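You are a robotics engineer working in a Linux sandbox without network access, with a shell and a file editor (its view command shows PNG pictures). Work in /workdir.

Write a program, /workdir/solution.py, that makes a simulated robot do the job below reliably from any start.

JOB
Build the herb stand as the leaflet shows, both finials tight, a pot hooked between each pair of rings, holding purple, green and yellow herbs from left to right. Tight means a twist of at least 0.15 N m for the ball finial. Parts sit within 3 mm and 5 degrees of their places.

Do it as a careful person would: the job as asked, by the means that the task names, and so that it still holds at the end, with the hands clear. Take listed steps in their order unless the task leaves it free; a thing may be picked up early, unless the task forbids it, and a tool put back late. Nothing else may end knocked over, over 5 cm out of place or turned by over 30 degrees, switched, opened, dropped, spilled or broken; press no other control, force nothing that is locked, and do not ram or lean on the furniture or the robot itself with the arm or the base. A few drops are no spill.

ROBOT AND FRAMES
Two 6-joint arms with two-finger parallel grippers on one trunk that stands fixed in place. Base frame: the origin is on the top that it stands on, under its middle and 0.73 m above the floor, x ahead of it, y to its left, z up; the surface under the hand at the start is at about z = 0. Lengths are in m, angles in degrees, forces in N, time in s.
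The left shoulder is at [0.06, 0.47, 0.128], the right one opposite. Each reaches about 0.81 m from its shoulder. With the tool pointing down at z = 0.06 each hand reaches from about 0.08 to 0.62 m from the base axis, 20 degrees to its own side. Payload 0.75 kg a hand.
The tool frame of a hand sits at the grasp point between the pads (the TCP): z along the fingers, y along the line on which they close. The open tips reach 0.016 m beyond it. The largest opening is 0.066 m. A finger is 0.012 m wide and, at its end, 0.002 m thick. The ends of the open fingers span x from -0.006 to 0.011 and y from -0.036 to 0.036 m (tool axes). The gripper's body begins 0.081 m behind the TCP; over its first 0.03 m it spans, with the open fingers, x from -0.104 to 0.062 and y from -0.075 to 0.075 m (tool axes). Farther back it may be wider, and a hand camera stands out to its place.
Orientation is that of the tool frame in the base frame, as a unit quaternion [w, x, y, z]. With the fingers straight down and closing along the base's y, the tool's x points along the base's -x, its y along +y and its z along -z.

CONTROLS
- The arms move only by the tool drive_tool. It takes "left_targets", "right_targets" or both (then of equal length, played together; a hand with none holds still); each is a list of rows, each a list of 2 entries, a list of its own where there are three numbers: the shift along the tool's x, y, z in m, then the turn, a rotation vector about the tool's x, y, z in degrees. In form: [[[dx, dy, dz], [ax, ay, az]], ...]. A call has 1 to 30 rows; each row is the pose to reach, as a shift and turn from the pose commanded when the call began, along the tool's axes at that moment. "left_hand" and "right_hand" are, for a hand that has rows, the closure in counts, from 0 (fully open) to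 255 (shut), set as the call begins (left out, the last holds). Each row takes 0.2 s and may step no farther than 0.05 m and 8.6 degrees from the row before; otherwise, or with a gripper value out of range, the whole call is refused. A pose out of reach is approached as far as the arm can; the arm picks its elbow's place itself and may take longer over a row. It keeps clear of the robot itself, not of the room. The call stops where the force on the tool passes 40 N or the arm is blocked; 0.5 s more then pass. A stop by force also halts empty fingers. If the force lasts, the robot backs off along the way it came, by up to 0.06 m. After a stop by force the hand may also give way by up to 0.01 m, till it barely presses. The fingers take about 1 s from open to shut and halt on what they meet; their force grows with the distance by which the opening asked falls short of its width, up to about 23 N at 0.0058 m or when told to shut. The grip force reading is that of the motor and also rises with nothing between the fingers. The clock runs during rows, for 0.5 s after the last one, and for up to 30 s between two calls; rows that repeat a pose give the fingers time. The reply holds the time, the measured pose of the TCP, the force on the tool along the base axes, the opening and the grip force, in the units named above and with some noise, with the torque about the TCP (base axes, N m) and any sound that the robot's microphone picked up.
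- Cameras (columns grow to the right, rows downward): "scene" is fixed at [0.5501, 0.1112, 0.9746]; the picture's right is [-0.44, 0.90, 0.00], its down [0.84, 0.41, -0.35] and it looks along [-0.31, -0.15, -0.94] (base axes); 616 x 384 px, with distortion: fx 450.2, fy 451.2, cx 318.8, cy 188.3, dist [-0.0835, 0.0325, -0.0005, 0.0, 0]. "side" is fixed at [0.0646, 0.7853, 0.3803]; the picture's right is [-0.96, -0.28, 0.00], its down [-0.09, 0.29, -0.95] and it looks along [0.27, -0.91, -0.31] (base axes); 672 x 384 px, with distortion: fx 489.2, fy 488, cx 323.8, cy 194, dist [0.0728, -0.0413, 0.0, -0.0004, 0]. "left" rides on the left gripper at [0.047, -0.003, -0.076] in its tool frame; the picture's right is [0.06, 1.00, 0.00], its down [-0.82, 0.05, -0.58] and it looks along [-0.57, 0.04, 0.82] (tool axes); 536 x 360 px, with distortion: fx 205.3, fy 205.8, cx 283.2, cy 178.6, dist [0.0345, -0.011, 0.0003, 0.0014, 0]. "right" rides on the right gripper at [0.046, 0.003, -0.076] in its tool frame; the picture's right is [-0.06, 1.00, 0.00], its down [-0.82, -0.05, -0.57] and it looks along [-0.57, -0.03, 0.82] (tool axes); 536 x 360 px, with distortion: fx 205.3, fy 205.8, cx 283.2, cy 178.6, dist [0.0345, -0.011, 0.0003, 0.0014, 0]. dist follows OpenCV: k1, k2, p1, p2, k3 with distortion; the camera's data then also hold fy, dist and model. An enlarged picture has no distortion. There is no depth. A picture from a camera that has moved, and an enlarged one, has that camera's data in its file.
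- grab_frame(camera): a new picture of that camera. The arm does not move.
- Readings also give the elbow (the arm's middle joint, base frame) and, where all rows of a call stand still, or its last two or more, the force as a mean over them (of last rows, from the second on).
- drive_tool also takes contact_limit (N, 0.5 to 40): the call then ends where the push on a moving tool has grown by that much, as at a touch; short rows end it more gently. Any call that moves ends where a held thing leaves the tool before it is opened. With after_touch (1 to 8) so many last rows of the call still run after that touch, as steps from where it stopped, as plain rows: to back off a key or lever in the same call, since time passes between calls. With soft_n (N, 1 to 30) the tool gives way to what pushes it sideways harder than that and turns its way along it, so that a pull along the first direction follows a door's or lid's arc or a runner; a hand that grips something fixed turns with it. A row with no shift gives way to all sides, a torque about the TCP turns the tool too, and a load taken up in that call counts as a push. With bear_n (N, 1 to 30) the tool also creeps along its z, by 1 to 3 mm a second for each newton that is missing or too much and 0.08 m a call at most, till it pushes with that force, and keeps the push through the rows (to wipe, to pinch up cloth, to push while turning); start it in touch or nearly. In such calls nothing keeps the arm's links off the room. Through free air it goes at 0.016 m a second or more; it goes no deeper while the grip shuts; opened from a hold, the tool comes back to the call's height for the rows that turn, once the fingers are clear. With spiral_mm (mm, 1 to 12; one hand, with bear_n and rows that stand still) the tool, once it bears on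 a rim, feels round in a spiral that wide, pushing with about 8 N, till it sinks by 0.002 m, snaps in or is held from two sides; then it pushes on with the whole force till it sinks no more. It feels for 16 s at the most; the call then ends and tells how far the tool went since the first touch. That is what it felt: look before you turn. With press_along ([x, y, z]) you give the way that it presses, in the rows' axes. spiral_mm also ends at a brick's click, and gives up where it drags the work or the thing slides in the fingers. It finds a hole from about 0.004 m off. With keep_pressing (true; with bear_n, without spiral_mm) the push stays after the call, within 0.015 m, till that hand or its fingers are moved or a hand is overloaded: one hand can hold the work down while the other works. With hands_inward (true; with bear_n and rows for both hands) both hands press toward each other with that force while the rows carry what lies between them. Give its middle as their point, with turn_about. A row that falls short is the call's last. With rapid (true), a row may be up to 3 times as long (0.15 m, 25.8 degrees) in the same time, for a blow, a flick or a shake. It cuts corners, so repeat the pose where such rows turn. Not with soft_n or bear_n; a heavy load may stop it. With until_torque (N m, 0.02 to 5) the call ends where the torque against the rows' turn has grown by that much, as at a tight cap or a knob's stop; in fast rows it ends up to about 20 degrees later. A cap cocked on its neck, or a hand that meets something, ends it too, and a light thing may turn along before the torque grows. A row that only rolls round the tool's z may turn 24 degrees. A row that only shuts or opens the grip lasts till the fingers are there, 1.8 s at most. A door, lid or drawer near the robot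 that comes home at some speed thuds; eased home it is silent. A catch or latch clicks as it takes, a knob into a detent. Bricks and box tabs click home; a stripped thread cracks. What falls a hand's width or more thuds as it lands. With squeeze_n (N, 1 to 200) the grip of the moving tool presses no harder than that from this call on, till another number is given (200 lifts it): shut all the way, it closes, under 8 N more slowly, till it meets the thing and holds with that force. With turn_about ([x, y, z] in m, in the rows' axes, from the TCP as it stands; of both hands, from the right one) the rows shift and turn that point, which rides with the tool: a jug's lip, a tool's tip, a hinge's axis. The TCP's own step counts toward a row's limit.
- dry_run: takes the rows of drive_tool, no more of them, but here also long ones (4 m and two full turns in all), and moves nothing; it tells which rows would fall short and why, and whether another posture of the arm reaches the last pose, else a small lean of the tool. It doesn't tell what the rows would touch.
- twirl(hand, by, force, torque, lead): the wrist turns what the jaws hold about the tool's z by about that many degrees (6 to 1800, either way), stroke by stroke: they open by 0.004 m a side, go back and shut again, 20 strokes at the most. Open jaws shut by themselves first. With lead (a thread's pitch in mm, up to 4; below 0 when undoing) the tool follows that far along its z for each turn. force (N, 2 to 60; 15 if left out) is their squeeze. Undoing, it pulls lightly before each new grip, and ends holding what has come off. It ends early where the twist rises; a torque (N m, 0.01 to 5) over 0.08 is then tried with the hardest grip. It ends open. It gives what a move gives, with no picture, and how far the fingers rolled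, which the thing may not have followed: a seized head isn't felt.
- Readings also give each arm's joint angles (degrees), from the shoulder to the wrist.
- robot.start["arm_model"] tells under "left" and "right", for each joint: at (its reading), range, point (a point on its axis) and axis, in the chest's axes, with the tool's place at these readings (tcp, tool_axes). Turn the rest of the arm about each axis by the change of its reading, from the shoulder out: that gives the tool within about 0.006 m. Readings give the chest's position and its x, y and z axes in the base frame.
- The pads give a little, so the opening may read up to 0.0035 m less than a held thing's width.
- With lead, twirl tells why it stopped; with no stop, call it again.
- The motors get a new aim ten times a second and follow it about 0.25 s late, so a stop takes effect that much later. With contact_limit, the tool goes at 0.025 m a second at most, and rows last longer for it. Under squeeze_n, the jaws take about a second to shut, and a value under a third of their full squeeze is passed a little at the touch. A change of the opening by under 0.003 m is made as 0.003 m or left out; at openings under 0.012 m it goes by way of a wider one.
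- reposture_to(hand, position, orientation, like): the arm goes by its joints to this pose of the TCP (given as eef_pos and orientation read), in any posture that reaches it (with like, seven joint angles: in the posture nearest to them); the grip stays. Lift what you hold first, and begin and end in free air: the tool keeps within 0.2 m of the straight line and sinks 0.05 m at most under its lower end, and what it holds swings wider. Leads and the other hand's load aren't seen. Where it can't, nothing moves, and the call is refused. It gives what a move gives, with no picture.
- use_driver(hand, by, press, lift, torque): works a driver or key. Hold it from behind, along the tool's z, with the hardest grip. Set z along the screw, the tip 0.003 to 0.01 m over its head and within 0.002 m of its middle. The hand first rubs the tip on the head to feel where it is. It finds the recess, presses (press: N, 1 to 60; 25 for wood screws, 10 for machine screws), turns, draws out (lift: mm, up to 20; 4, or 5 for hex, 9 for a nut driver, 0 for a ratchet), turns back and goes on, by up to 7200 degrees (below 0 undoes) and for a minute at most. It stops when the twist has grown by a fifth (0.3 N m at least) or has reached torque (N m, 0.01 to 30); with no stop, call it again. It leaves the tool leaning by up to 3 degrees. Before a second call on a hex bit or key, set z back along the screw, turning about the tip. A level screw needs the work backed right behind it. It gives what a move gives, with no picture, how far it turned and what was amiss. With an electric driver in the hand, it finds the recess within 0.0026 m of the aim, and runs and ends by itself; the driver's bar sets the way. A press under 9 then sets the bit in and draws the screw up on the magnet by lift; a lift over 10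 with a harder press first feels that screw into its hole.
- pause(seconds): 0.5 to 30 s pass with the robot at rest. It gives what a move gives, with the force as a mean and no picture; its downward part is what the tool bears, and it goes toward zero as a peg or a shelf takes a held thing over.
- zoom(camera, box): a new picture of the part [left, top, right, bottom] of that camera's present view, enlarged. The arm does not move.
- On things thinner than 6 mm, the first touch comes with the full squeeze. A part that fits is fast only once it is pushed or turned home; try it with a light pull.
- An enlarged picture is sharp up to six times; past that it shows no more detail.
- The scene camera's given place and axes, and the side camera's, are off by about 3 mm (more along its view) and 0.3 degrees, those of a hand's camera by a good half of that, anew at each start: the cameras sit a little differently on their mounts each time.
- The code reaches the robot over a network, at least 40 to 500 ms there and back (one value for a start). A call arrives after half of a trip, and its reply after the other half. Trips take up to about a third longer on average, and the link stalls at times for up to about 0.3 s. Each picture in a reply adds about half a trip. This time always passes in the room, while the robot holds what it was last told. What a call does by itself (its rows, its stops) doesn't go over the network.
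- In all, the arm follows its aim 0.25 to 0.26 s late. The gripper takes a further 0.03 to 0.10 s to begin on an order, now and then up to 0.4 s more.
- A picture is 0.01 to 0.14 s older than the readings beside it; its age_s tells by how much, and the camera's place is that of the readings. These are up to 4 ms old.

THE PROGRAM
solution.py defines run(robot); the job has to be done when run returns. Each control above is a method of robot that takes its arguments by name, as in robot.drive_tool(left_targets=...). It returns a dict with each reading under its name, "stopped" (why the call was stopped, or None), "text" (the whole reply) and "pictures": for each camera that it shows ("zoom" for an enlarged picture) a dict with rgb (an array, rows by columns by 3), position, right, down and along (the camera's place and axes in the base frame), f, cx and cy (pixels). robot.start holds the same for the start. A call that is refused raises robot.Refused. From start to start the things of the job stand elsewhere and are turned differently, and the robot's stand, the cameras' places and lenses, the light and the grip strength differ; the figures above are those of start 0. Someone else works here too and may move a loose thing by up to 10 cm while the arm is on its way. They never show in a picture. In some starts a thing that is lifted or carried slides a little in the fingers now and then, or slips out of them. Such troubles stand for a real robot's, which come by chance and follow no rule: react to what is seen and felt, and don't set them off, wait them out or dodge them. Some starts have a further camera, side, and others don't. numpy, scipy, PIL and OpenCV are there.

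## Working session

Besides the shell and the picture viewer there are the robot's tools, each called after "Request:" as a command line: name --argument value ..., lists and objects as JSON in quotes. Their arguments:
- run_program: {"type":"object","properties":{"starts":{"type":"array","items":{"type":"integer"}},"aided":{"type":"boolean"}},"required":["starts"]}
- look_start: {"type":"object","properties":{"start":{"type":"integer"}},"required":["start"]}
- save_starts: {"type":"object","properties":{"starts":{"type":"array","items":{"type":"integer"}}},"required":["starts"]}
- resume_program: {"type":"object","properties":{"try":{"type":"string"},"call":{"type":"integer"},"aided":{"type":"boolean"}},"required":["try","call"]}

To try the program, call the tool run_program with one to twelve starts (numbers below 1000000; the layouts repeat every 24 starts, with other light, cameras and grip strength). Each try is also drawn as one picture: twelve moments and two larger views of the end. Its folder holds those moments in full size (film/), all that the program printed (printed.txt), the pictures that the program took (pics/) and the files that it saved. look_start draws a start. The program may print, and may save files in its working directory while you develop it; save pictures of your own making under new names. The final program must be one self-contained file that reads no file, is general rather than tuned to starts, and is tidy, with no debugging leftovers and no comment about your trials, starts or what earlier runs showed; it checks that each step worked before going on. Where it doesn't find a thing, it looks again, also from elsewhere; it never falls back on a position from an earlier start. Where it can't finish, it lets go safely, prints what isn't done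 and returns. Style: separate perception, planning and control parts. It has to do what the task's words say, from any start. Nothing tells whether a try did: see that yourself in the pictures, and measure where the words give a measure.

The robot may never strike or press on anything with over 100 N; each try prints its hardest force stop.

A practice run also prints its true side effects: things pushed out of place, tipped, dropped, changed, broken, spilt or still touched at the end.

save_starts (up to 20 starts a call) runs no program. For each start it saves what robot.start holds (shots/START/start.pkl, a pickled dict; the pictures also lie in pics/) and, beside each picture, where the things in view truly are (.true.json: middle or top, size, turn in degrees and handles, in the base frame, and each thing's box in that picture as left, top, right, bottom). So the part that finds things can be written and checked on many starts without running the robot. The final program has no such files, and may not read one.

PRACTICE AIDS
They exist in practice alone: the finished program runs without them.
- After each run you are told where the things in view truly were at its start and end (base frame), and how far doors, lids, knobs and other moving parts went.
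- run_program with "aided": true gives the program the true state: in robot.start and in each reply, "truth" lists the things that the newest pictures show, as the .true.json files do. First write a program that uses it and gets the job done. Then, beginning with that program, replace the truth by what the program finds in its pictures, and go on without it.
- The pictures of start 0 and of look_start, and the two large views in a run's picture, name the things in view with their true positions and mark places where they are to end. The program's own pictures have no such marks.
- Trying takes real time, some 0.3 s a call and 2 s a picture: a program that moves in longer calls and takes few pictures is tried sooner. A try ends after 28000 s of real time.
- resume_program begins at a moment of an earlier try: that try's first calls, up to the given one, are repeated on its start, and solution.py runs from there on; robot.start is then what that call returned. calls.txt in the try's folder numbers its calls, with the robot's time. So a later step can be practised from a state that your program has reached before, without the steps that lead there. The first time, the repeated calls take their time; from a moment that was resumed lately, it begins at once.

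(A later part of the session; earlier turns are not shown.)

```bash
cd /workdir; cat src/f_eyes.py
```

```text
def hue_maps(view, bodies):
    """How well each pixel goes with each hue, leaving out what known things cover."""
    columns, rows = view.size.astype(int)
    grid = np.stack(np.meshgrid(np.arange(1, columns, 3), np.arange(1, rows, 3)), -1)
    tone = cast(view.camera.world[:3, 3], view.ray(grid).reshape(-1, 3), bodies)[1].reshape(grid.shape[:2])
    coarse = view.sample(grid)
    paper = coarse[tone == WHITE] if np.sum(tone == WHITE) > 60 else coarse.reshape(-1, 3)
    paper = paper[paper.min(1) >= np.percentile(paper.min(1), 50 if np.sum(tone == WHITE) > 60 else 90)]
    colour = (view.smooth + 4) / (np.median(paper, 0) + 4).astype(np.float32)
    r, g, b = np.moveaxis(np.log(colour), -1, 0)
    light = colour.max(-1)

    def above(value, low, high):
        return np.clip((value - low) / (high - low), 0, 1)

    maps = {"purple": above(b - g, 0.15, 0.35), "yellow": above(g - b, 0.6, 0.8) * above(g - r, -0.3, -0.2) * above(light, 0.4, 0.6),
            "green": above(g - r, 0.0, 0.15) * above(g - b, 0.15, 0.35), "dark": above(light, 0.6, 0.42),
            "brown": above(r - g, 0.15, 0.25) * above(light, 0.25, 0.35) * above(light, 1.0, 0.85), "brass": above(r - b, 0.5, 0.8),
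            "grey": above(np.abs(r - b), 0.3, 0.2) * above(light, 0.85, 0.55) * above(light, 0.1, 0.2)}
    maps["leaf"] = np.maximum.reduce([maps["purple"], maps["yellow"], maps["green"]])
    maps["leaf"] = np.maximum(cv2.dilate(maps["leaf"], np.ones((2, 2), np.uint8)), 0.4 * maps["dark"])
    bare = np.isin(tone, (WHITE, PINE, BROWN)).astype(np.uint8)
    bare = cv2.resize(bare, None, fx=3, fy=3, interpolation=cv2.INTER_NEAREST)
    bare = np.pad(bare, ((0, 2), (0, 2)), "edge")[:rows, :columns]
    return {hue: (image * bare).astype(np.float32) for hue, image in maps.items()}


def stencil(view, kind, placed):
    """Masks of a kind's hues and of a halo round them, and where its middle lies in them."""
    pixels, depth = view.project(apply(placed, np.vstack([kind.shape.points, kind.shape.middle])))
    halo = max(2, int(round(0.005 * view.f[0] / depth[-1])))
    corner = np.round(pixels[-1] - pixels.min(0)).astype(int) + halo + 1
    pixels = pixels - pixels[-1] + corner
    label = np.zeros(np.ceil(pixels.max(0)[::-1]).astype(int) + halo + 2, np.uint8)
    first = np.cumsum([0] + [len(s.points) for s in kind.shape.solids])
    for k in np.argsort([-depth[a:b].mean() for a, b in zip(first, first[1:])]):
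        hull = cv2.convexHull(np.round(pixels[first[k]:first[k + 1]] * 8).astype(np.int32))
        cv2.fillConvexPoly(label, hull, int(kind.shape.tones[k]) + 1, shift=3)
    masks = {hue: np.isin(label, [t + 1 for t, h in kind.hues.items() if h == hue]) for hue in set(kind.hues.values())}
    inner = np.logical_or.reduce(list(masks.values()))
    ring = (cv2.dilate(inner.astype(np.uint8), np.ones((2 * halo + 1,) * 2, np.uint8)) > 0) & ~inner
    return masks, ring, corner


def sweep(view, kind, maps, floor, near, radius):
    """Poses, best first, at which a kind's silhouette covers its hues and is ringed by others."""
    eye, found = view.camera.world[:3, 3], []
    tile, pad = int(min(view.f[0] * 0.16, view.size[0] / 2)), int(view.size.max())
    hues = sorted(set(kind.hues.values()))
    maps = {hue: np.pad(maps[hue], (pad, pad + tile)) for hue in hues}
    any_hue = np.maximum.reduce(list(maps.values()))

    def land(pixel, rest):
        ray, height = view.ray(pixel), apply(rest, kind.shape.middle)[2]
        spot = eye + ray * (height - eye[2]) / min(ray[2], -1e-3)
        return eye + ray * (height + floor(spot, kind) - eye[2]) / min(ray[2], -1e-3)

    def put(rest, yaw, spot):
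        turned = pose(rotation=turn(Z, yaw)) @ rest
        return shifted(turned, spot - apply(turned, kind.shape.middle))

    for left, top in itertools.product(range(0, int(view.size[0]), tile), range(0, int(view.size[1]), tile)):
        if any_hue[pad + top:pad + top + tile, pad + left:pad + left + tile].sum() < 8:
            continue
        for rest, headings in zip(kind.rests, kind.headings):
            spot = land((left + tile / 2, top + tile / 2), rest)
            away = np.linalg.norm(spot - eye)
            if np.linalg.norm((spot - near)[:2]) > radius + 0.15 * away or spot[2] > eye[2] - 0.2 * away or away < 0.1:
                continue
            for yaw in headings:
                masks, ring, corner = stencil(view, kind, put(rest, yaw, spot))
                if max(ring.shape) > pad:
                    continue
                x, y = pad + left - corner[0], pad + top - corner[1]
                window = np.s_[y:y + tile + ring.shape[0] - 1, x:x + tile + ring.shape[1] - 1]
                total = sum(mask.sum() for mask in masks.values())
                score = sum(cv2.matchTemplate(maps[hue][window], np.float32(mask / total), cv2.TM_CCORR) for hue, mask in masks.items())
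                score = score - 0.8 * cv2.matchTemplate(any_hue[window], np.float32(ring / ring.sum()), cv2.TM_CCORR)
                for _ in range(2):
                    _, best, _, at = cv2.minMaxLoc(score)
                    cv2.circle(score, at, min(ring.shape) // 2, 0, -1)
                    if best > 0.2:
                        found.append((best, rest, yaw, (left + at[0], top + at[1])))
    kept = []
    for best, rest, yaw, pixel in sorted(found, key=lambda f: -f[0])[:400]:
        spot = land(pixel, rest)
        on_table = np.all(spot[:2] > TABLE.low[:2]) and np.all(spot[:2] < TABLE.high[:2])
        rivals = [k for k in kept if np.linalg.norm((k[2] - spot)[:2]) < 0.03]
        if on_table and np.linalg.norm((spot - near)[:2]) < radius and len(rivals) < 4:
            if not any(k[3] is rest and abs(wrap(k[4] - yaw)) < 25 for k in rivals):
                kept.append((best, put(rest, yaw, spot), spot, rest, yaw))
    return [k[:2] for k in kept]


def recognise(views, kind, guesses, bodies):
    """Fits a kind from each guessed pose; gives the best part and how well it fits, from 0 to 1."""
    best, best_merit, best_share = None, -np.inf, 0.0
    for guess in guesses:
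        part = Part(kind, guess)
        part.doubt_on_floor(4, 3 if kind in RAILS else 12, rocking=2)
        fit = Fit(views, bodies + [part], [part], [part]).search(draws=600).refine((5, 3, 2))
        if fit.expected.get(part, 0) >= 15 and fit.merit(part) > best_merit:
            best, best_merit, best_share = part, fit.merit(part), fit.share()
    if kind is POTS and best is not None and len(guesses) < 6:
        return recognise(views, kind, [best.local @ pose(rotation=turn(Z, a)) for a in range(0, 360, 20)], bodies)
    return best, best_share


def bloom(view, maps, part):
    """The shares of purple and of yellow in a herb's foliage."""
    pixels = view.project(apply(part.world, lathe([(8, 90), (14, 80), (14, 70), (4, 96)]) * MM))[0]
    return {hue: float(view.sample(pixels, maps[hue]).mean()) for hue in ("purple", "yellow")}


def has_rings(view, maps, rail):
    """Whether brass shows on a rail's bar at most of the places where the round rail has its rings."""
    bar = np.array([[(0, s * y + d, 3) for d in np.arange(-4, 4.1, 0.5)] for s in BOTH for y in RINGS]) * MM
    return np.sum(view.sample(view.project(apply(rail.world, bar))[0], maps["brass"]).max(1) > 0.5) >= 4


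class Eyes:
    """Takes pictures and keeps the world's model in step with them."""

    SURE = 0.6

    def __init__(self, robot, world):
        self.robot, self.world, self.whole = robot, world, {}
        for name, picture in robot.start["pictures"].items():
            camera = world.limbs[name].camera if name in HANDS else Node(camera_pose(picture), spread(3.5, 0.35))
            self.whole[name] = View(picture, camera)

    def shoot(self, camera, around=None):
        """A new view from a camera, enlarged round some points if they are given."""
        whole = self.whole[camera]
        if around is None:
            picture = self.robot.grab_frame(camera=camera)["pictures"][camera]
        else:
            pixels = np.clip(whole.project(around)[0], 0, whole.size)
            size = whole.size * np.clip(np.max((np.ptp(pixels, axis=0) + 14) / whole.size), 1 / 6, 0.9)
            corner = np.clip((pixels.min(0) + pixels.max(0) - size) / 2, 0, whole.size - size)
            picture = self.robot.zoom(camera=camera, box=np.round(np.r_[corner, corner + size]).astype(int).tolist())["pictures"]["zoom"]
        if camera in HANDS:
            self.world.limbs[camera].note_camera(camera_pose(picture))
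        return View(picture, whole.camera)

    def faces(self, camera, point):
        """Whether a point lies well within a camera's picture."""
        pixel, depth = self.whole[camera].project(point)
        return depth > 0.03 and self.whole[camera].inside(pixel, 8)

    def find_mounts(self):
        """Finds where each hand's camera really sits, from the fingers in its first picture."""
        for hand, limb in self.world.limbs.items():
            fit = Fit([self.whole[hand]], list(limb.fingers.values()), [limb.camera]).search().refine()
            if fit.share() < 0.5:
                fit.undo()

    def find_board(self, camera):
        """Looks for the foot on its board, and makes the board the anchor."""
        world, view = self.world, self.shoot(camera)
        bodies = world.bodies()
        mover = world.limbs[camera].hand if camera in HANDS else view.camera
        best, best_share = None, self.SURE
        for _, guess in sweep(view, FOOT_KIND, hue_maps(view, bodies), world.floor, X * 0.3, 0.3)[:4]:
            board = Node(pose(guess[:3, 3] * [1, 1, 0], turn(Z, wrap(heading(guess[:3, 0]), 180))), spread((9, 9, 0), (0, 0, 3)), shape=BOARD)
            foot = Node(np.eye(4), spread((2, 2, 0), (0, 0, 0.5)), board, FOOT)
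            fit = Fit([view], bodies + [board, foot], [board, mover], [board, foot]).search().search(0.3).refine()
            if fit.share() > best_share:
                best, best_share = (board, foot, mover.local), fit.share()
            mover.local = fit.start[1]
        if best:
            world.board, world.foot = best[:2]
            if camera not in HANDS:
                mover.local, mover.cov = best[2], spread(1.0, 0.08)
        return best is not None

    def find_leaflet(self, views):
        world, best, best_merit = self.world, None, 20
        for x, y in itertools.product((0.24, 0.28), np.arange(-0.15, 0.16, 0.05)):
            leaflet = Node(world.board.world @ pose((x, y, 0)), spread((15, 25, 0), (0, 0.5, 3)), shape=LEAFLET)
            fit = Fit(views, world.bodies() + [leaflet], [leaflet], [leaflet]).search(draws=600).refine((5, 3, 2))
            if fit.merit(leaflet) > best_merit:
                best, best_merit = leaflet, fit.merit(leaflet)
        world.leaflet = best
        return best is not None

    def orient(self, views, mover):
        """Moves a hand or a fixed camera till the board and the foot lie right in its views."""
        world = self.world
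        marks, start, rng = [world.board, world.foot], mover.local, np.random.default_rng(0)
        best, best_matched, best_share = start, 0, 0.0
        for attempt in range(10):
            mover.local = start
            fit = Fit(views, world.bodies(), [mover], marks)
            mover.local = nudge(start, rng.multivariate_normal(np.zeros(6), mover.cov) * min(attempt, 1.5))
            fit.search(1.0 if attempt < 3 else 2.0).refine((6, 4, 3))
            if sum(fit.matched.values()) > best_matched:
                best, best_matched, best_share = mover.local, sum(fit.matched.values()), fit.share()
            if best_share > 0.72 or sum(fit.expected.values()) < 30:
                break
        found = best_share > 0.45 and best_matched >= 25
        mover.local = best if found else start
        return found

    def look(self, hands, focus=(), close_ups=()):
        """Looks with the hands' cameras, and enlarged round points with any camera.

        Corrects the hands, the cameras and the parts in focus, and gives the parts that were seen.
        """
        world = self.world
        limbs = [world.limbs[hand] for hand in hands]
        views = [self.shoot(hand) for hand in hands] + [self.shoot(camera, points) for camera, points in close_ups]
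        cameras = list({self.whole[camera].camera for camera, _ in close_ups if camera not in HANDS})
        before = {node: node.local for node in [limb.hand for limb in limbs] + list(focus)}
        for limb, view in zip(limbs, views):
            self.orient([view], limb.hand)
        seen = [part for part in focus if self.follow(views, part)]
        free = [limb.hand for limb in limbs] + seen
        world.foot.cov = spread((0.2, 0.2, 0), (0, 0, 0.03))
        fit = Fit(views, world.bodies(), free + cameras + [world.foot], [world.board, world.foot] + seen)
        fit.start[:len(free)] = [before[node] for node in free]
        fit.refine((4, 3, 2))
        for limb in limbs:
            limb.learn(limb.hand.local, fit.cov_of(limb.hand))
        for part in seen:
            part.cov = fit.cov_of(part)
        for camera in cameras:
            camera.cov = fit.cov_of(camera) + spread(0.1, 0.005)
        self.latest = views
        return seen

    def follow(self, views, part):
        """Fits a part near where it is thought to be; leaves it as it was if it isn't there."""
        start = part.local
        for width in (1.0, 2.5):
            fit = Fit(views, self.world.bodies(), [part], [part]).search(width).refine((6, 4, 3))
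            if fit.share() > self.SURE and fit.matched[part] >= 12:
                return True
            part.local = start
        return False

    def confirm(self, camera, part):
        """Whether an enlarged picture shows a part just where it is thought to be."""
        view = self.shoot(camera, part.corners())
        fit = Fit([view], self.world.bodies([part]) + [part], [part], [part]).search(draws=300).refine((5, 3, 2))
        if fit.share() > self.SURE and fit.matched[part] >= 20:
            return True
        fit.undo()
        return False

    def spot(self, camera, view, kind, count, near, radius):
        """Finds up to so many more parts of a kind in a view, each checked in an enlarged picture."""
        world, found, tries = self.world, [], 0
        guesses = [guess for _, guess in sweep(view, kind, hue_maps(view, world.bodies()), world.floor, near, radius)]
        while guesses and len(found) < count and tries < count + 5:
            middle, tries = apply(guesses[0], kind.shape.middle), tries + 1
            here = [np.linalg.norm((apply(g, kind.shape.middle) - middle)[:2]) < 0.025 for g in guesses]
            rivals, guesses = list(itertools.compress(guesses, here))[:2], [g for g, h in zip(guesses, here) if not h]
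            points = apply(rivals[0], kind.shape.points)
            close = self.shoot(camera, np.concatenate([points, middle + np.kron([[1], [-1]], np.eye(3)) * 0.05]))
            maps = hue_maps(close, world.bodies())
            rivals += [g for _, g in sweep(close, kind, maps, world.floor, middle, 0.02 if kind in RAILS else 0.035)[:3]]
            part, share = recognise([close], kind, rivals, world.bodies())
            if share > self.SURE and (kind not in RAILS or has_rings(close, maps, part) == (kind is ROUND_RAILS)):
                part.bloom = bloom(close, maps, part) if kind is HERBS else None
                world.parts.append(part)
                found.append(part)
                guesses = [g for g in guesses if clearance(apply(g, kind.shape.middle)[None], 0.0, [part]) > 0.012]
        return found
```

```bash
cd /workdir; cat src/g_plan.py
```

```text
# ======================================================================================
# Planning: room to move, grasps, and ways
# ======================================================================================

BLADE_SKIN = Shape([Solid(BLADE, BLACK)]).skin(7 * MM)
FINGER_SKIN = np.concatenate([BLADE_SKIN, Shape([hidden(KNUCKLE)]).skin(16 * MM)])
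PALM_SKIN = PALM.skin(28 * MM)
ROOMY = 0.03


def box_distance(points, low, high):
    return np.linalg.norm(np.maximum(np.maximum(low - points, points - high), 0), axis=-1)


def clearance(points, radii, bodies, most=ROOMY):
    """For each set of balls, the least distance to any of the bodies, up to a limit."""
    flat, radius = points.reshape(-1, 3), np.broadcast_to(radii, points.shape[:-1]).ravel()
    gap = np.full(len(flat), most)
    for body in bodies:
        world, reach = body.world, most + radius.max()
        corners = apply(world, body.shape.points)
        low, high = corners.min(0) - reach, corners.max(0) + reach
        near = np.flatnonzero(flat[:, 2] < high[2])
        near = near[np.all((flat[near] > low) & (flat[near] < high), 1)]
        local = apply(inverse(world), flat[near])
        for solid in body.shape.solids if len(near) else ():
            rough = box_distance(local, solid.low, solid.high)
            close = rough - radius[near] < gap[near]
            depth = (local[close] @ solid.planes[:, :3].T + solid.planes[:, 3]).max(1)
            which = near[close]
            gap[which] = np.minimum(gap[which], np.where(depth > 0, np.maximum(depth, rough[close]), depth) - radius[which])
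    return gap.reshape(points.shape[:-1]).min(-1)


def arm_balls(limb, q, gap, load=None):
    """Balls that cover the arm for each set of joint readings; their radii hold the safety margins."""
    finger = FINGER_SKIN + Y * gap / 2
    points = np.concatenate([finger, finger * [1, -1, 1], PALM_SKIN] + ([] if load is None else [load]))
    radii = np.interp(points[:, 2], [-0.09, -0.04, 0.01], [0.012, 0.005, 0.001])
    radii[len(points) - (0 if load is None else len(load)):] = 0
    tool = limb.true_pose(q)
    points = points @ np.swapaxes(tool[:, :3, :3], 1, 2) + tool[:, None, :3, 3]
    elbow, wrist = limb.elbow_and_wrist(q)
    forearm = elbow[:, None] + np.linspace(0, 1, 6)[:, None] * (wrist - elbow)[:, None]
    return np.concatenate([points, forearm], 1), np.concatenate([radii, [0.078, 0.06, 0.055, 0.055, 0.055, 0.055]])


def line(a, b, step=0.01):
    """Poses on the straight way from one pose to another, the first left out."""
    distance, angle = apart(a, b)
    count, twist = max(1, math.ceil(distance / step), math.ceil(angle / 4)), twist_to(a, b)
    return np.array([nudge(a, twist * (k + 1) / count) for k in range(count)])


def standoff(kind, grasp):
    """How far the tool has to draw back from a grasp for its fingers to be well clear of the thing."""
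    points = apply(inverse(grasp.tool), kind.skin)
    return FINGER_TIP + 0.02 - points[np.abs(points[:, 0]) < 0.035, 2].min()


class Place:
    """A pose for a part, with the shifts from it by which the part comes in or goes out."""

    def __init__(self, at, way=(Z * 0.03,), upright_tool=False):
        self.at, self.way, self.upright_tool = at, list(way), upright_tool


class Seat:
    """Where a part belongs: a pose in the axes of another thing.

    Its gates are the heights over that pose at which the part passes an opening, each with the
    aim that this takes (both in mm). Its mates are the parts that have those openings.
    """

    def __init__(self, name, kind, base, at, gates, mates=(), colour=None):
        self.name, self.kind, self.base, self.local = name, kind, base, pose(np.array(at) * MM)
        self.gates, self.mates, self.colour = np.array(gates) * MM, list(mates), colour
        self.part, self.spin = None, np.eye(4)

    def where(self):
        return self.base.world @ self.local

    def shift(self, height):
        """From the seat to where the part is at a height on its way in."""
        return Z * height

    def above(self, height):
        return shifted(self.where() @ self.spin, self.shift(height))

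    def height(self, part):
        """How far each of a part's key points is over its place."""
        return (apply(part.world, part.kind.keys) - apply(self.above(0), part.kind.keys))[:, 2]

    def place(self):
        top = self.gates[0, 0] + 0.014
        return Place(self.where(), [self.shift(top), self.shift(top / 2)], self.kind is FINIALS)


class RailSeat(Seat):
    """A rail's place: across the tops of the posts."""

    def where(self):
        a, b = (apply(post.world, Z * (SHOULDER + 10) * MM) * [1, 1, 0] for post in self.mates)
        return pose((a + b) / 2, turn(Z, heading(a - b) - 90)) @ self.local


class StudSeat(Seat):
    """A finial's place: upright under the top of a post's stud."""

    def where(self):
        return pose(apply(self.base.world, Z * STUD_TOP * MM)) @ self.local


class HookSeat(Seat):
    """A pot's place on the round rail. The pot comes from the robot's side and meets the rail with the flare of its hook."""

    def where(self):
        return pose(self.base.world[:3, 3], turn(Z, wrap(heading(self.base.world[:3, 1]) - 90, 180))) @ self.local

    def shift(self, height):
        return Z * height - self.where()[:3, 0] * np.interp(height, [0.004, 0.012, 0.024, 0.031], [0, 0.0014, 0.0014, 0.012])


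class Planner:
    def __init__(self, world):
        self.world = world

    def obstacles(self, hand, but=(), other_arm=True):
        world = self.world
        others = world.limbs[OTHER[hand]].bodies if other_arm else []
        return world.things(list(but) + [world.limbs[hand].held]) + [world.walls] + others

    def room(self, hand, tools, gap, obstacles):
        """For each tool pose, the joints' slack in degrees and the clearance, which is below zero if out of reach."""
        limb = self.world.limbs[hand]
        q = limb.joints_for(tools)
        slack, clear = limb.kin.slack(q), np.full(len(q), -1.0)
        if np.any(slack > 0):
            clear[slack > 0] = clearance(*arm_balls(limb, q[slack > 0], gap), obstacles, 0.012)
        return slack, clear

    def rate(self, part, place, hands=HANDS, grasps=None):
        """The merit of holding a part at a place, for each hand and grasp, with the best of its symmetric turns."""
        kind, rated = part.kind, {}
        for hand in hands:
            obstacles = self.obstacles(hand, [part], other_arm=False)
            for grasp in grasps or kind.grasps:
                tools = place.at @ kind.spins @ grasp.tool
                tilt = np.arccos(np.clip(-tools[:, 2, 2], -1, 1)) / DEG
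                left = np.flatnonzero((tilt < (8 if place.upright_tool else 68)) & (np.abs(tools[:, 2, 1]) < 0.3))
                merit = -(tilt / 45) ** 2 - grasp.cost - (self.world.limbs[hand].joints_for(tools)[:, 5] / 240) ** 2
                slack, clear = np.full(len(tools), 15.0), np.full(len(tools), 0.012)
                back = standoff(kind, grasp)
                stations = [tools] + [tools @ pose(-Z * d) for d in (back, back / 2)] + [pose(shift) @ tools for shift in place.way]
                for station in stations:
                    if len(left):
                        s, c = self.room(hand, station[left], grasp.opening, obstacles)
                        slack[left], clear[left] = np.minimum(slack[left], s), np.minimum(clear[left], c)
                        left = left[(s > 2.5) & (c > 0)]
                if len(left):
                    merit = merit + slack / 15 + clear / 0.012
                    best = left[np.argmax(merit[left])]
                    rated[hand, grasp] = (merit[best], kind.spins[best])
        return rated

    def free_spots(self, part):
        """Places where a part can be put down for a new grasp, those with the most room first."""
        world, kind, spots = self.world, part.kind, []
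        others = [b for b in world.things([part]) if b is not world.table]
        for x, y in itertools.product((-0.145, -0.12, -0.1, -0.22, 0.11), np.arange(-0.3, 0.31, 0.05)):
            at = apply(world.board.world, (x, y, 0))
            floors = {world.floor(at + 0.04 * d, kind) for d in (X, -X, Y, -Y)}
            if len(floors) == 1:
                at[2] = floors.pop()
                low = clearance((at + Z * 0.012 + lathe([(24, 0)], sides=10) * MM)[None], 0.0, others, 0.004)[0]
                around = clearance((at + Z * 0.15)[None, None], 0.0, [b for b in others if b is not world.board], 0.3)[0]
                wide = clearance((at + Z * 0.04)[None, None], 0.0, [b for b in others if b is not world.board], 0.15)[0]
                if low > 0.0035 and wide > 0.055:
                    spots.append((wide + 0.5 * around - 0.15 * abs(y), at))
        kept = []
        for _, at in sorted(spots, key=lambda s: -s[0]):
            if all(np.linalg.norm(at - other) > 0.06 for other in kept):
                kept.append(at)
        return kept[:4]

    def relays(self, part, rest):
        kind = part.kind
        yaws = [0] if kind.round and rest[2, 2] > 0.9 else range(0, 360, 45)
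        for at, yaw in itertools.product(self.free_spots(part), yaws):
            turned = pose(rotation=turn(Z, yaw)) @ rest
            yield Place(shifted(turned, at - apply(turned, kind.shape.middle) * [1, 1, 0]))

    def route(self, part, start, goal):
        """The first leg of the best way for a part: hand, grasp, and the place to bring it to.

        Where no one grasp serves at both ends, the part is put down on the way, twice at the most.
        """
        def link(a, b):
            return max(((a[key][0] + b[key][0], key) for key in a if key in b), key=lambda m: m[0], default=None)

        here, there = self.rate(part, start), self.rate(part, goal)
        direct = link(here, there)
        if direct or not here or not there:
            return (*direct[1], goal) if direct else None
        upright = [(place, self.rate(part, place)) for place in self.relays(part, part.kind.rests[0])]
        upright = [(place, rated, link(rated, there)[0]) for place, rated in upright if link(rated, there)]
        legs = [(link(here, rated), rest, place) for place, rated, rest in upright if link(here, rated)]
        if not legs and start.at[2, 2] < 0.5:
            for place in self.relays(part, min(part.kind.rests, key=lambda r: abs(r[2, 2] - start.at[2, 2]))):
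                rated = self.rate(part, place)
                onward = [link(rated, second)[0] for _, second, _ in upright if link(rated, second)]
                if onward and link(here, rated):
                    legs.append((link(here, rated), max(onward), place))
        if not legs:
            return None
        first, _, place = max(legs, key=lambda leg: leg[0][0] + leg[1])
        return (*first[1], place)

    def way_to(self, hand, goal, gap, but=()):
        """Joint readings that lead to a tool pose: up, across and down, as low as leaves room. None if there is no way."""
        limb = self.world.limbs[hand]
        obstacles, start = self.obstacles(hand, but), limb.hand.world
        load = None if limb.held is None else apply(limb.held.local, limb.held.kind.skin)
        ends = []
        for end in (start, goal):
            rungs = limb.joints_for(np.array([shifted(end, Z * h) for h in np.arange(0, 0.3, 0.015)]))
            clear = clearance(*arm_balls(limb, rungs, gap, load), obstacles)
            good = (limb.kin.slack(rungs) > 0) & (clear > min(clear[0] - 0.002, 0.002))
            good[0] = True
            ends.append(rungs[:int(np.cumprod(good).sum())])
        if limb.kin.slack(ends[1][0]) < 0:
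            return None
        best, best_clear = None, 0.002
        for height in np.arange(min(start[2, 3], goal[2, 3]), max(start[2, 3], goal[2, 3]) + 0.25, 0.03):
            up, down = (rungs[:max(1, round((height - end[2, 3]) / 0.015) + 1)] for rungs, end in zip(ends, (start, goal)))
            for via in ([], [np.r_[up[-1][0], -8, 75, 0, 100, up[-1][5]], np.r_[down[-1][0], -8, 75, 0, 100, down[-1][5]]]):
                corners = [up[-1], *via, down[-1]]
                across = np.concatenate([np.linspace(a, b, 2 + int(np.max(np.abs(b - a) / [1.5, 1.5, 1.5, 4, 4, 6])))
                                         for a, b in zip(corners, corners[1:])])
                clear = clearance(*arm_balls(limb, across, gap, load), obstacles).min() - 0.01 * len(via)
                if clear > best_clear:
                    best, best_clear = [up, across, down[::-1]], clear
                if clear >= 0.02:
                    return best
        return best
```

```bash
cd /workdir; cat src/h_ctrl.py src/i_job.py src/j_job.py
```

```text
# ======================================================================================
# Control: driving an arm
# ======================================================================================

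class Trouble(Exception):
    """A step did not go as planned; it may be tried anew."""


class NoWay(Trouble):
    """An arm can't get to a pose."""


class Lost(Trouble):
    """A part is not where it was thought to be."""

    def __init__(self, part, how):
        super().__init__(f"the {part.name} {how}")
        self.part = part


class Arm:
    """Drives one arm to true poses.

    Each joint trails its aim by a sag, and by its friction times a drag that goes from -1 to 1
    with the way the joint last moved. Both are followed from the readings while the arm is free.
    """

    FRICTION = np.array([0.12, 0.65, 0.35, 0.15, 0.25, 0.25])

    def __init__(self, robot, world, planner, name):
        self.robot, self.world, self.planner, self.name = robot, world, planner, name
        self.limb = world.limbs[name]
        self.command, self.wanted, self.free = self.limb.read, self.limb.q, True
        self.sag, self.drag = np.zeros(6), np.zeros(6)
        self.reply = robot.start

    @property
    def pose(self):
        return self.limb.hand.world

    @property
    def aim(self):
        return self.limb.kin.solve(self.command)

    def take(self, reply):
        self.reply = reply
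        for hand, limb in self.world.limbs.items():
            limb.note(tool_pose(reply, hand), reply[f"{hand}_finger_gap"])

    def observe(self, dragged=False):
        """Splits how far the joints trail into sag and drag; the drag is known for the joints that just moved."""
        lag = self.aim - self.limb.q
        self.drag = np.where(dragged, self.drag, np.clip((lag - self.sag) / self.FRICTION, -1, 1))
        self.sag, self.wanted = lag - self.FRICTION * self.drag, self.limb.q

    def resume(self):
        """Takes up the command anew after the robot has changed it by itself."""
        self.wanted, self.free = self.limb.q, False
        self.command = self.limb.kin.forward(self.wanted + self.sag + self.FRICTION * self.drag)
        if "is now the measured one" in self.reply["text"]:
            self.command = self.limb.read

    def play(self, aims, **options):
        """Sends aims for the joints as rows."""
        poses = list(self.limb.kin.forward(np.array(aims)))
        if apart(self.command, poses[0])[0] > 0.045 or apart(self.command, poses[0])[1] > 8:
            poses[:1] = line(self.command, poses[0], 0.03)
        while poses:
            twists = [twist_to(self.command, p) for p in poses[:30]]
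            twists = list(itertools.takewhile(lambda t: np.linalg.norm(t[3:]) < 150 * DEG, twists))
            rows = [[t[:3].tolist(), (t[3:] / DEG).tolist()] for t in twists]
            self.take(self.robot.drive_tool(**{f"{self.name}_targets": rows}, **options))
            self.command, poses = poses[len(rows) - 1], poses[len(rows):]
            if self.reply["stopped"]:
                self.resume()
            if self.limb.held is not None and self.limb.gap < self.limb.held.grasp.width * 0.4 - 0.0005:
                raise Lost(self.limb.held, f"has left the {self.name} hand")
            if self.reply["stopped"]:
                raise Trouble(f"the {self.name} arm was stopped: {self.reply['stopped']}")

    def run(self, path, free=True, **options):
        """Moves through joint readings; free tells that the hand touches nothing at the end."""
        if self.free:
            self.observe()
        aims, stroke = [], np.zeros(6)
        for q in path:
            step, self.wanted = q - self.wanted, q
            self.drag = np.clip(self.drag + step / 0.15, -1, 1)
            stroke = np.where(stroke * step < 0, step, stroke + step)
            aims.append(q + self.sag + self.FRICTION * self.drag)
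        self.free = False
        self.play(aims, **options)
        if free:
            self.free = True
            self.observe(np.abs(stroke) > 0.5)

    def paced(self, legs, speed=0.03):
        """Rows along legs of joint readings, which slow down at the end of each leg."""
        rows = []
        for leg in legs:
            tools = self.limb.kin.forward(leg)
            steps = [apart(a, b) for a, b in zip(tools, tools[1:])]
            marks = np.cumsum([0] + [max(distance / speed, angle / 6, 1e-6) for distance, angle in steps])
            if marks[-1] > 0.01:
                count = math.ceil(marks[-1])
                at = np.linspace(0, marks[-1], count + 1)[1:]
                at = np.r_[at[:-1], marks[-1] - np.array([0.4, 0]) * marks[-1] / count]
                rows += list(np.array([np.interp(at, marks, joint) for joint in leg.T]).T)
        return rows or [legs[-1][-1]]

    def closure(self, gap):
        return {} if gap is None else {f"{self.name}_hand": int(round(255 * (1 - min(gap / WIDEST, 1))))}

    def travel(self, goal, gap=None, but=()):
        """Goes to a pose by a way that is clear of all things."""
        way = self.planner.way_to(self.name, goal, max(gap or 0, self.limb.gap), but)
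        if way is None:
            raise NoWay(f"the {self.name} arm has no clear way")
        self.run(self.paced(way), **self.closure(gap))

    @property
    def meant(self):
        """The pose that the hand would have if nothing were in its way."""
        return self.pose if self.free else self.limb.true_pose(self.wanted)

    def slide(self, goal, speed=0.015, free=True, **options):
        """Goes straight to a pose."""
        q = self.limb.joints_for(np.concatenate([self.meant[None], line(self.meant, goal, 0.005)]))
        if self.limb.kin.slack(q[-1]) < min(-1, self.limb.kin.slack(q[0])):
            raise NoWay(f"the {self.name} arm can't reach that far")
        self.run(self.paced([q], speed), free, **options)

    def miss(self, goal, points):
        """How far points that ride with the tool are from where they would be at the goal: across, and in height."""
        off = apply(self.pose, points) - apply(goal, points)
        return np.linalg.norm(off[:, :2], axis=1).max(), np.abs(off[:, 2]).max()

    def settle(self, goal, points, tolerance, leeway=2.5 * MM):
        """Comes down on a pose again and again, so that friction always acts alike, till the points are in place."""
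        for attempt in range(12):
            now, wanted = apply(self.pose, points), apply(goal, points)
            middle, gain = now.mean(0), 1.0 if attempt == 0 else 0.6
            shift = (wanted.mean(0) - middle) * [1, 1, self.miss(goal, points)[1] > leeway]
            spin = rotvec(goal[:3, :3] @ self.pose[:3, :3].T)
            spin[:2] *= np.linalg.norm(spin[:2]) > 0.6 * DEG
            command = pose(middle + gain * shift, Rotation.from_rotvec(gain * spin).as_matrix()) @ pose(-middle) @ self.command
            self.play(self.limb.kin.solve(np.array([shifted(command, Z * 0.007 * share) for share in (1, 1, 0.5, 0.2, 0)])))
            self.free = True
            across, height = self.miss(goal, points)
            if across < tolerance * (1 + 0.1 * attempt) and height < leeway:
                break

    def sink(self, depth, speed=0.003):
        """Moves the command straight down and leaves all else as it is, so that a settled hand stays true."""
        if self.free:
            self.observe()
        self.wanted, self.free = self.limb.joints_for(shifted(self.meant, -Z * depth)), False
        shares = np.linspace(0, 1, math.ceil(abs(depth) / speed) + 1)[1:]
        self.play(self.limb.kin.solve(np.array([shifted(self.command, -Z * depth * share) for share in shares])))

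    def grip(self, gap, **options):
        """Opens or shuts the fingers where the hand is."""
        self.play([self.aim] * 5, **self.closure(gap), **options)

# ======================================================================================
# The job: finding the parts
# ======================================================================================

KIT = {ROUND_RAILS: 1, SQUARE_RAILS: 1, POSTS: 2, PLATES: 1, POTS: 3, HERBS: 3, FINIALS: 2}
HOLDERS = [(POSTS, (HOLDER_X, s * HOLDER_Y, BOARD_TOP)) for s in BOTH] + [(PLATES, (PLATE_HOLDER_X, 0, BOARD_TOP))]
COLOURS = ("purple", "green", "yellow")


class Scout:
    """Moves the arms out of the way or to good viewpoints, and has the eyes find what is missing."""

    def __init__(self, world, eyes, arms):
        self.world, self.eyes, self.arms = world, eyes, arms

    def park(self, hand):
        arm, goal = self.arms[hand], pose((0.34, SIDE[hand] * 0.45, 0.3), pointing_down())
        if apart(arm.pose, goal)[0] > 0.04:
            arm.travel(goal, None if arm.limb.held else WIDEST)

    def viewpoints(self):
        """Yields camera after camera: the fixed ones with the arms parked, then the hands' from over the table."""
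        for hand in HANDS:
            self.park(hand)
        yield from (camera for camera in ("scene", "side", "scene") if camera in self.eyes.whole)
        for hand in HANDS:
            for x, y in ((0.24, 0.3), (0.36, 0.3), (0.33, 0.14), (0.2, 0.1)):
                with contextlib.suppress(NoWay):
                    self.arms[hand].travel(pose((x, SIDE[hand] * y, 0.28), pointing_down(0, 15)))
                    if self.world.board is not None:
                        self.eyes.look([hand])
                    yield hand
            self.park(hand)

    def survey(self):
        world, eyes = self.world, self.eyes
        eyes.find_mounts()
        camera = next((camera for camera in self.viewpoints() if eyes.find_board(camera)), None)
        if camera is None:
            raise Trouble("the foot of the stand is not to be seen")
        eyes.find_leaflet([eyes.shoot(camera)])
        for kind, home in HOLDERS:
            part = Part(kind, world.board.world @ pose(np.array(home) * MM))
            part.doubt_on_floor(0.6, 1.5)
            if eyes.confirm(camera, part):
                world.parts.append(part)
        self.search()
        for hand in HANDS:
            for at, yaw in (((-0.08, 0.14, 0.23), 0), ((-0.03, 0.2, 0.24), -90)):
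                with contextlib.suppress(NoWay):
                    self.arms[hand].travel(world.board.world @ pose(np.multiply(at, [1, SIDE[hand], 1]), pointing_down(SIDE[hand] * yaw)))
                    eyes.look([hand])
            self.park(hand)

    def missing(self):
        return {kind: count - len(self.world.of_kind(kind)) for kind, count in KIT.items() if len(self.world.of_kind(kind)) < count}

    def search(self):
        """Looks for the parts of the kit whose places aren't known."""
        world = self.world
        for round_, camera in enumerate(self.viewpoints()):
            view = self.eyes.shoot(camera)
            if camera == "side":
                self.eyes.orient([view], view.camera)
            for kind, count in self.missing().items():
                likely = kind in RAILS and round_ == 0
                near = apply(world.board.world, (-0.125 if likely else 0, 0, 0))
                self.eyes.spot(camera, view, kind, count, near, 0.15 if likely else 0.7)
            if not self.missing():
                break
        herbs = [herb for herb in world.of_kind(HERBS) if herb.colour is None]
        left = [colour for colour in COLOURS if colour not in [herb.colour for herb in world.of_kind(HERBS)]]
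        names = max(itertools.permutations(left, len(herbs)), key=lambda order: sum(h.bloom.get(c, 0.1) for h, c in zip(herbs, order)))
        for herb, colour in zip(herbs, names):
            herb.colour = colour

    def lose(self, part):
        """Forgets a part that isn't where it was thought to be."""
        if part.seat is not None:
            part.seat.part = None
        self.world.parts.remove(part)


# ======================================================================================
# The job: handling the parts
# ======================================================================================

HOVER = 0.004


class Job:
    def __init__(self, robot):
        self.robot, self.world = robot, World(robot.start)
        self.eyes, self.planner = Eyes(robot, self.world), Planner(self.world)
        self.arms = {hand: Arm(robot, self.world, self.planner, hand) for hand in HANDS}
        self.scout = Scout(self.world, self.eyes, self.arms)
        self.seats = []

    # ---- taking and leaving

    def pick(self, arm, part, grasp, start):
        """Takes a part up. Gives False if it was found a little elsewhere, so that the plan has to be made anew."""
        limb, kind = arm.limb, part.kind
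        part.local = part.local @ self.planner.rate(part, start, [arm.name], [grasp])[arm.name, grasp][1]
        planned, back = part.world, pose(-Z * standoff(kind, grasp))
        arm.travel(planned @ grasp.tool @ back, grasp.opening)
        part.doubt_on_floor(2.5, 1 if kind in RAILS else 4, 2)
        if part not in self.eyes.look([arm.name], [part], [(arm.name, part.corners())]):
            raise Lost(part, "is not where it was")
        if apart(planned, part.world)[0] > 0.008 or apart(planned, part.world)[1] > 15:
            return False
        arm.slide(part.world @ grasp.tool @ back)
        arm.slide(part.world @ grasp.tool @ pose(-Z * 0.005))
        part.doubt_on_floor(1, 0.3 if kind in RAILS else 2, 1.5)
        if part not in self.eyes.look([arm.name], [part]):
            arm.slide(arm.pose @ back)
            raise Lost(part, "is not between the fingers")
        arm.settle(part.world @ grasp.tool, [grasp.point], 0.8 * MM, 1.5 * MM)
        arm.grip(0.0)
        print("gripped", part.name, round(limb.gap * 1000, 1), arm.reply[arm.name + "_finger_force"])
        if not grasp.width - 0.012 < limb.gap < grasp.width + 0.006:
            arm.grip(grasp.opening)
            arm.slide(arm.pose @ back)
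            raise Lost(part, "was not caught")
        part.ride_on(limb.hand)
        part.grasp, limb.held = grasp, part
        off = twist_to(pose(grasp.point), part.local @ grasp.tool @ pose(grasp.point)) * [1, 0, 1, 0, 1, 0]
        part.local = nudge(pose(grasp.point), off) @ pose(-grasp.point) @ inverse(grasp.tool)
        arm.slide(shifted(arm.pose, start.way[0]), 0.01)
        self.check_hold(arm)
        return True

    def check_hold(self, arm, scale=1.0, also=(), close_ups=()):
        """Looks how the held part lies in the fingers."""
        part = arm.limb.held
        for widening in (1, 4):
            part.doubt_in_hand(max(scale * widening, widening - 1))
            if part in self.eyes.look([arm.name], [part, *also], close_ups):
                return
        raise Trouble(f"the {part.name} is not to be seen in the {arm.name} hand")

    def let_go(self, arm):
        part, limb = arm.limb.held, arm.limb
        grasp = part.grasp
        part.ride_on(None)
        part.grasp = limb.held = None
        arm.grip(grasp.opening)
        arm.slide(arm.pose @ pose(-Z * standoff(part.kind, grasp)))

    def put_down(self, arm, part, place):
        at = place.at @ self.planner.rate(part, place, [arm.name], [part.grasp])[arm.name, part.grasp][1]
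        arm.travel(shifted(at, Z * 0.014) @ inverse(part.local))
        self.check_hold(arm)
        arm.settle(shifted(at, Z * 0.005) @ inverse(part.local), [part.grasp.point], 2 * MM, 2 * MM)
        arm.sink(part.world[2, 3] - at[2, 3] + 0.001)
        self.let_go(arm)
        part.local = at
        part.doubt_on_floor(2, 4, 2)
        if part not in self.eyes.look([arm.name], [part]):
            raise Lost(part, "did not stay where it was put")

    # ---- fitting

    def look_at_seat(self, arm, seat, scale):
        """Looks closely at a held part and at what it is to meet."""
        part = arm.limb.held
        spots = [key + box(0, 0, 0.025, 0.025, -0.03, 0.03) for key in apply(part.world, part.kind.keys)]
        close_ups = [(arm.name, np.concatenate(spots))]
        if part.kind in RAILS:
            close_ups = [(camera, spot) for camera in ("scene", arm.name) for spot in spots if self.eyes.faces(camera, spot.mean(0))]
        for mate in seat.mates:
            mate.doubt(mate.world, 0.2, 0.15)
        self.check_hold(arm, scale, seat.mates, close_ups)

    def align(self, arm, part, seat, height, tolerance):
        """Brings a held part to just over an opening, by eye."""
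        for round_ in range(4):
            self.look_at_seat(arm, seat, 1.0 if round_ == 0 else 0.3)
            goal, keys = seat.above(height) @ inverse(part.local), apply(part.local, part.kind.keys)
            across, up = arm.miss(goal, keys)
            print(f"   align miss {across * 1000:.2f} {up * 1000:.1f}")
            if round_ and across < 1.5 * tolerance and up < 0.003:
                return
            if across > 0.004 or up > 0.005:
                arm.slide(goal, 0.006)
            arm.settle(goal, keys, tolerance)
            print(f"   settled {np.array(arm.miss(goal, keys)) * 1000}")
            if tolerance > 1 * MM:
                return

    def pass_gate(self, arm, part, seat, gate):
        """Lowers a held part through an opening; tells whether it went."""
        depth = seat.height(part).max() - gate + 0.004
        for step in (depth, 0.003, 0.003):
            arm.sink(step)
            print(f"   sunk {step * 1000:.1f}: over gate {(seat.height(part) - gate) * 1000} F {arm.reply[arm.name + '_ft_force']}")
            if seat.height(part).max() < gate - 0.003:
                break
        if part.kind in RAILS:
            self.look_at_seat(arm, seat, 0.5)
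            print(f"   seen over gate {(seat.height(part) - gate) * 1000}")
        return seat.height(part).max() < gate - 0.002

    def lower_home(self, arm, part, seat):
        """Lowers a held part the rest of the way, till its seat bears it."""
        if seat.height(part).mean() > 0.008:
            arm.slide(seat.above(0.005) @ inverse(part.local), 0.005, False)
        for _ in range(3):
            before = seat.height(part).mean()
            arm.sink(np.clip(before + 0.001, 0.002, 0.006))
            print(f"   home: {seat.height(part) * 1000} F {arm.reply[arm.name + '_ft_force']}")
            if seat.height(part).mean() < 0.0005 or before - seat.height(part).mean() < 0.0008:
                break

    def insert(self, arm, part, seat):
        seat.spin = np.eye(4)
        seat.spin = self.planner.rate(part, seat.place(), [arm.name], [part.grasp])[arm.name, part.grasp][1]
        arm.travel(seat.above(seat.gates[0, 0] + 0.014) @ inverse(part.local))
        for gate, tolerance in seat.gates:
            for _ in range(5):
                self.align(arm, part, seat, gate + HOVER, tolerance)
                if self.pass_gate(arm, part, seat, gate):
                    break
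                arm.slide(shifted(arm.pose, Z * (gate + 2 * HOVER - seat.height(part).min())), 0.008)
            else:
                raise Trouble(f"the {part.name} would not go in")
        self.lower_home(arm, part, seat)
        self.let_go(arm)
        part.local = seat.above(0)
        part.doubt(part.world, (1, 1, 2), 1.5)
        if part not in self.eyes.look([arm.name], [part], [(arm.name, part.corners())]):
            raise Lost(part, "did not stay in its place")
        print("   seated off", twist_to(seat.above(0), part.world) * [1e3, 1e3, 1e3, 57, 57, 57])
        part.seat, seat.part = seat, part

    def advance(self, part, seat):
        """Brings a part to its seat, or one leg of the way."""
        start, goal = Place(part.world, [Z * (0.045 if part.kind is POSTS else 0.03)]), seat.place()
        leg = self.planner.route(part, start, goal)
        if leg is None:
            raise Trouble(f"no grasp brings the {part.name} to its place")
        hand, grasp, place = leg
        print(f"{part.name} -> {seat.name}: {hand} lean {grasp.lean}", "direct" if place is goal else f"via {place.at[:3, 3] * 1000} tilt {angle_between(place.at[:3, 2], Z):.0f}")
        self.scout.park(OTHER[hand])
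        if self.pick(self.arms[hand], part, grasp, start):
            if place is goal:
                self.insert(self.arms[hand], part, seat)
            else:
                self.put_down(self.arms[hand], part, place)

    def fill(self, seat):
        for _ in range(8):
            loose = [p for p in self.world.of_kind(seat.kind) if p.seat is None and p.colour == seat.colour]
            self.advance(min(loose, key=lambda p: np.linalg.norm(p.middle - seat.where()[:3, 3])), seat)
            if seat.part is not None:
                return

    def leaflet_steps(self):
        """Yields the seats in the leaflet's order; each is worked out from the parts that are in place by then."""
        foot, posts, pots = self.world.foot, [], []
        for s in BOTH:
            yield (seat := Seat("post", POSTS, foot, (SOCKET_X, s * SOCKET_Y, FOOT_TOP), [(SOCKET_TOP - FOOT_TOP, 0.35)]))
            posts.append(seat.part)
        yield Seat("name plate", PLATES, foot, (SLOT_X, 0, FOOT_TOP), [(SLOT_TOP - FOOT_TOP, 0.35)])
        yield RailSeat("square rail", SQUARE_RAILS, foot, (0, 0, FOOT_TOP + COLLAR_TOP + 8),
                       [(STUD_TOP - COLLAR_TOP, 1.2), (SHOULDER - COLLAR_TOP, 0.35)], posts)
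        yield (rail := RailSeat("round rail", ROUND_RAILS, foot, (0, 0, FOOT_TOP + SHOULDER + 8), [(STUD_TOP - SHOULDER, 0.4)], posts))
        for post in posts:
            yield StudSeat("finial", FINIALS, post, (0, 0, SHOULDER + EYE_HEIGHT - STUD_TOP), [(STUD_TOP - SHOULDER - EYE_HEIGHT, 0.4)], [post])
        for y in POT_PLACES:
            yield (seat := HookSeat("pot", POTS, rail.part, (-HOOK_X, y, 5.9 - HOOK_UNDERSIDE), [(17, 0.6)], [rail.part]))
            pots.append(seat.part)
        for pot, colour in zip(pots, COLOURS):
            yield Seat(f"{colour} herb", HERBS, pot, (0, 0, 2), [(POT_RIM - 2, 1.2)], [pot], colour)
```

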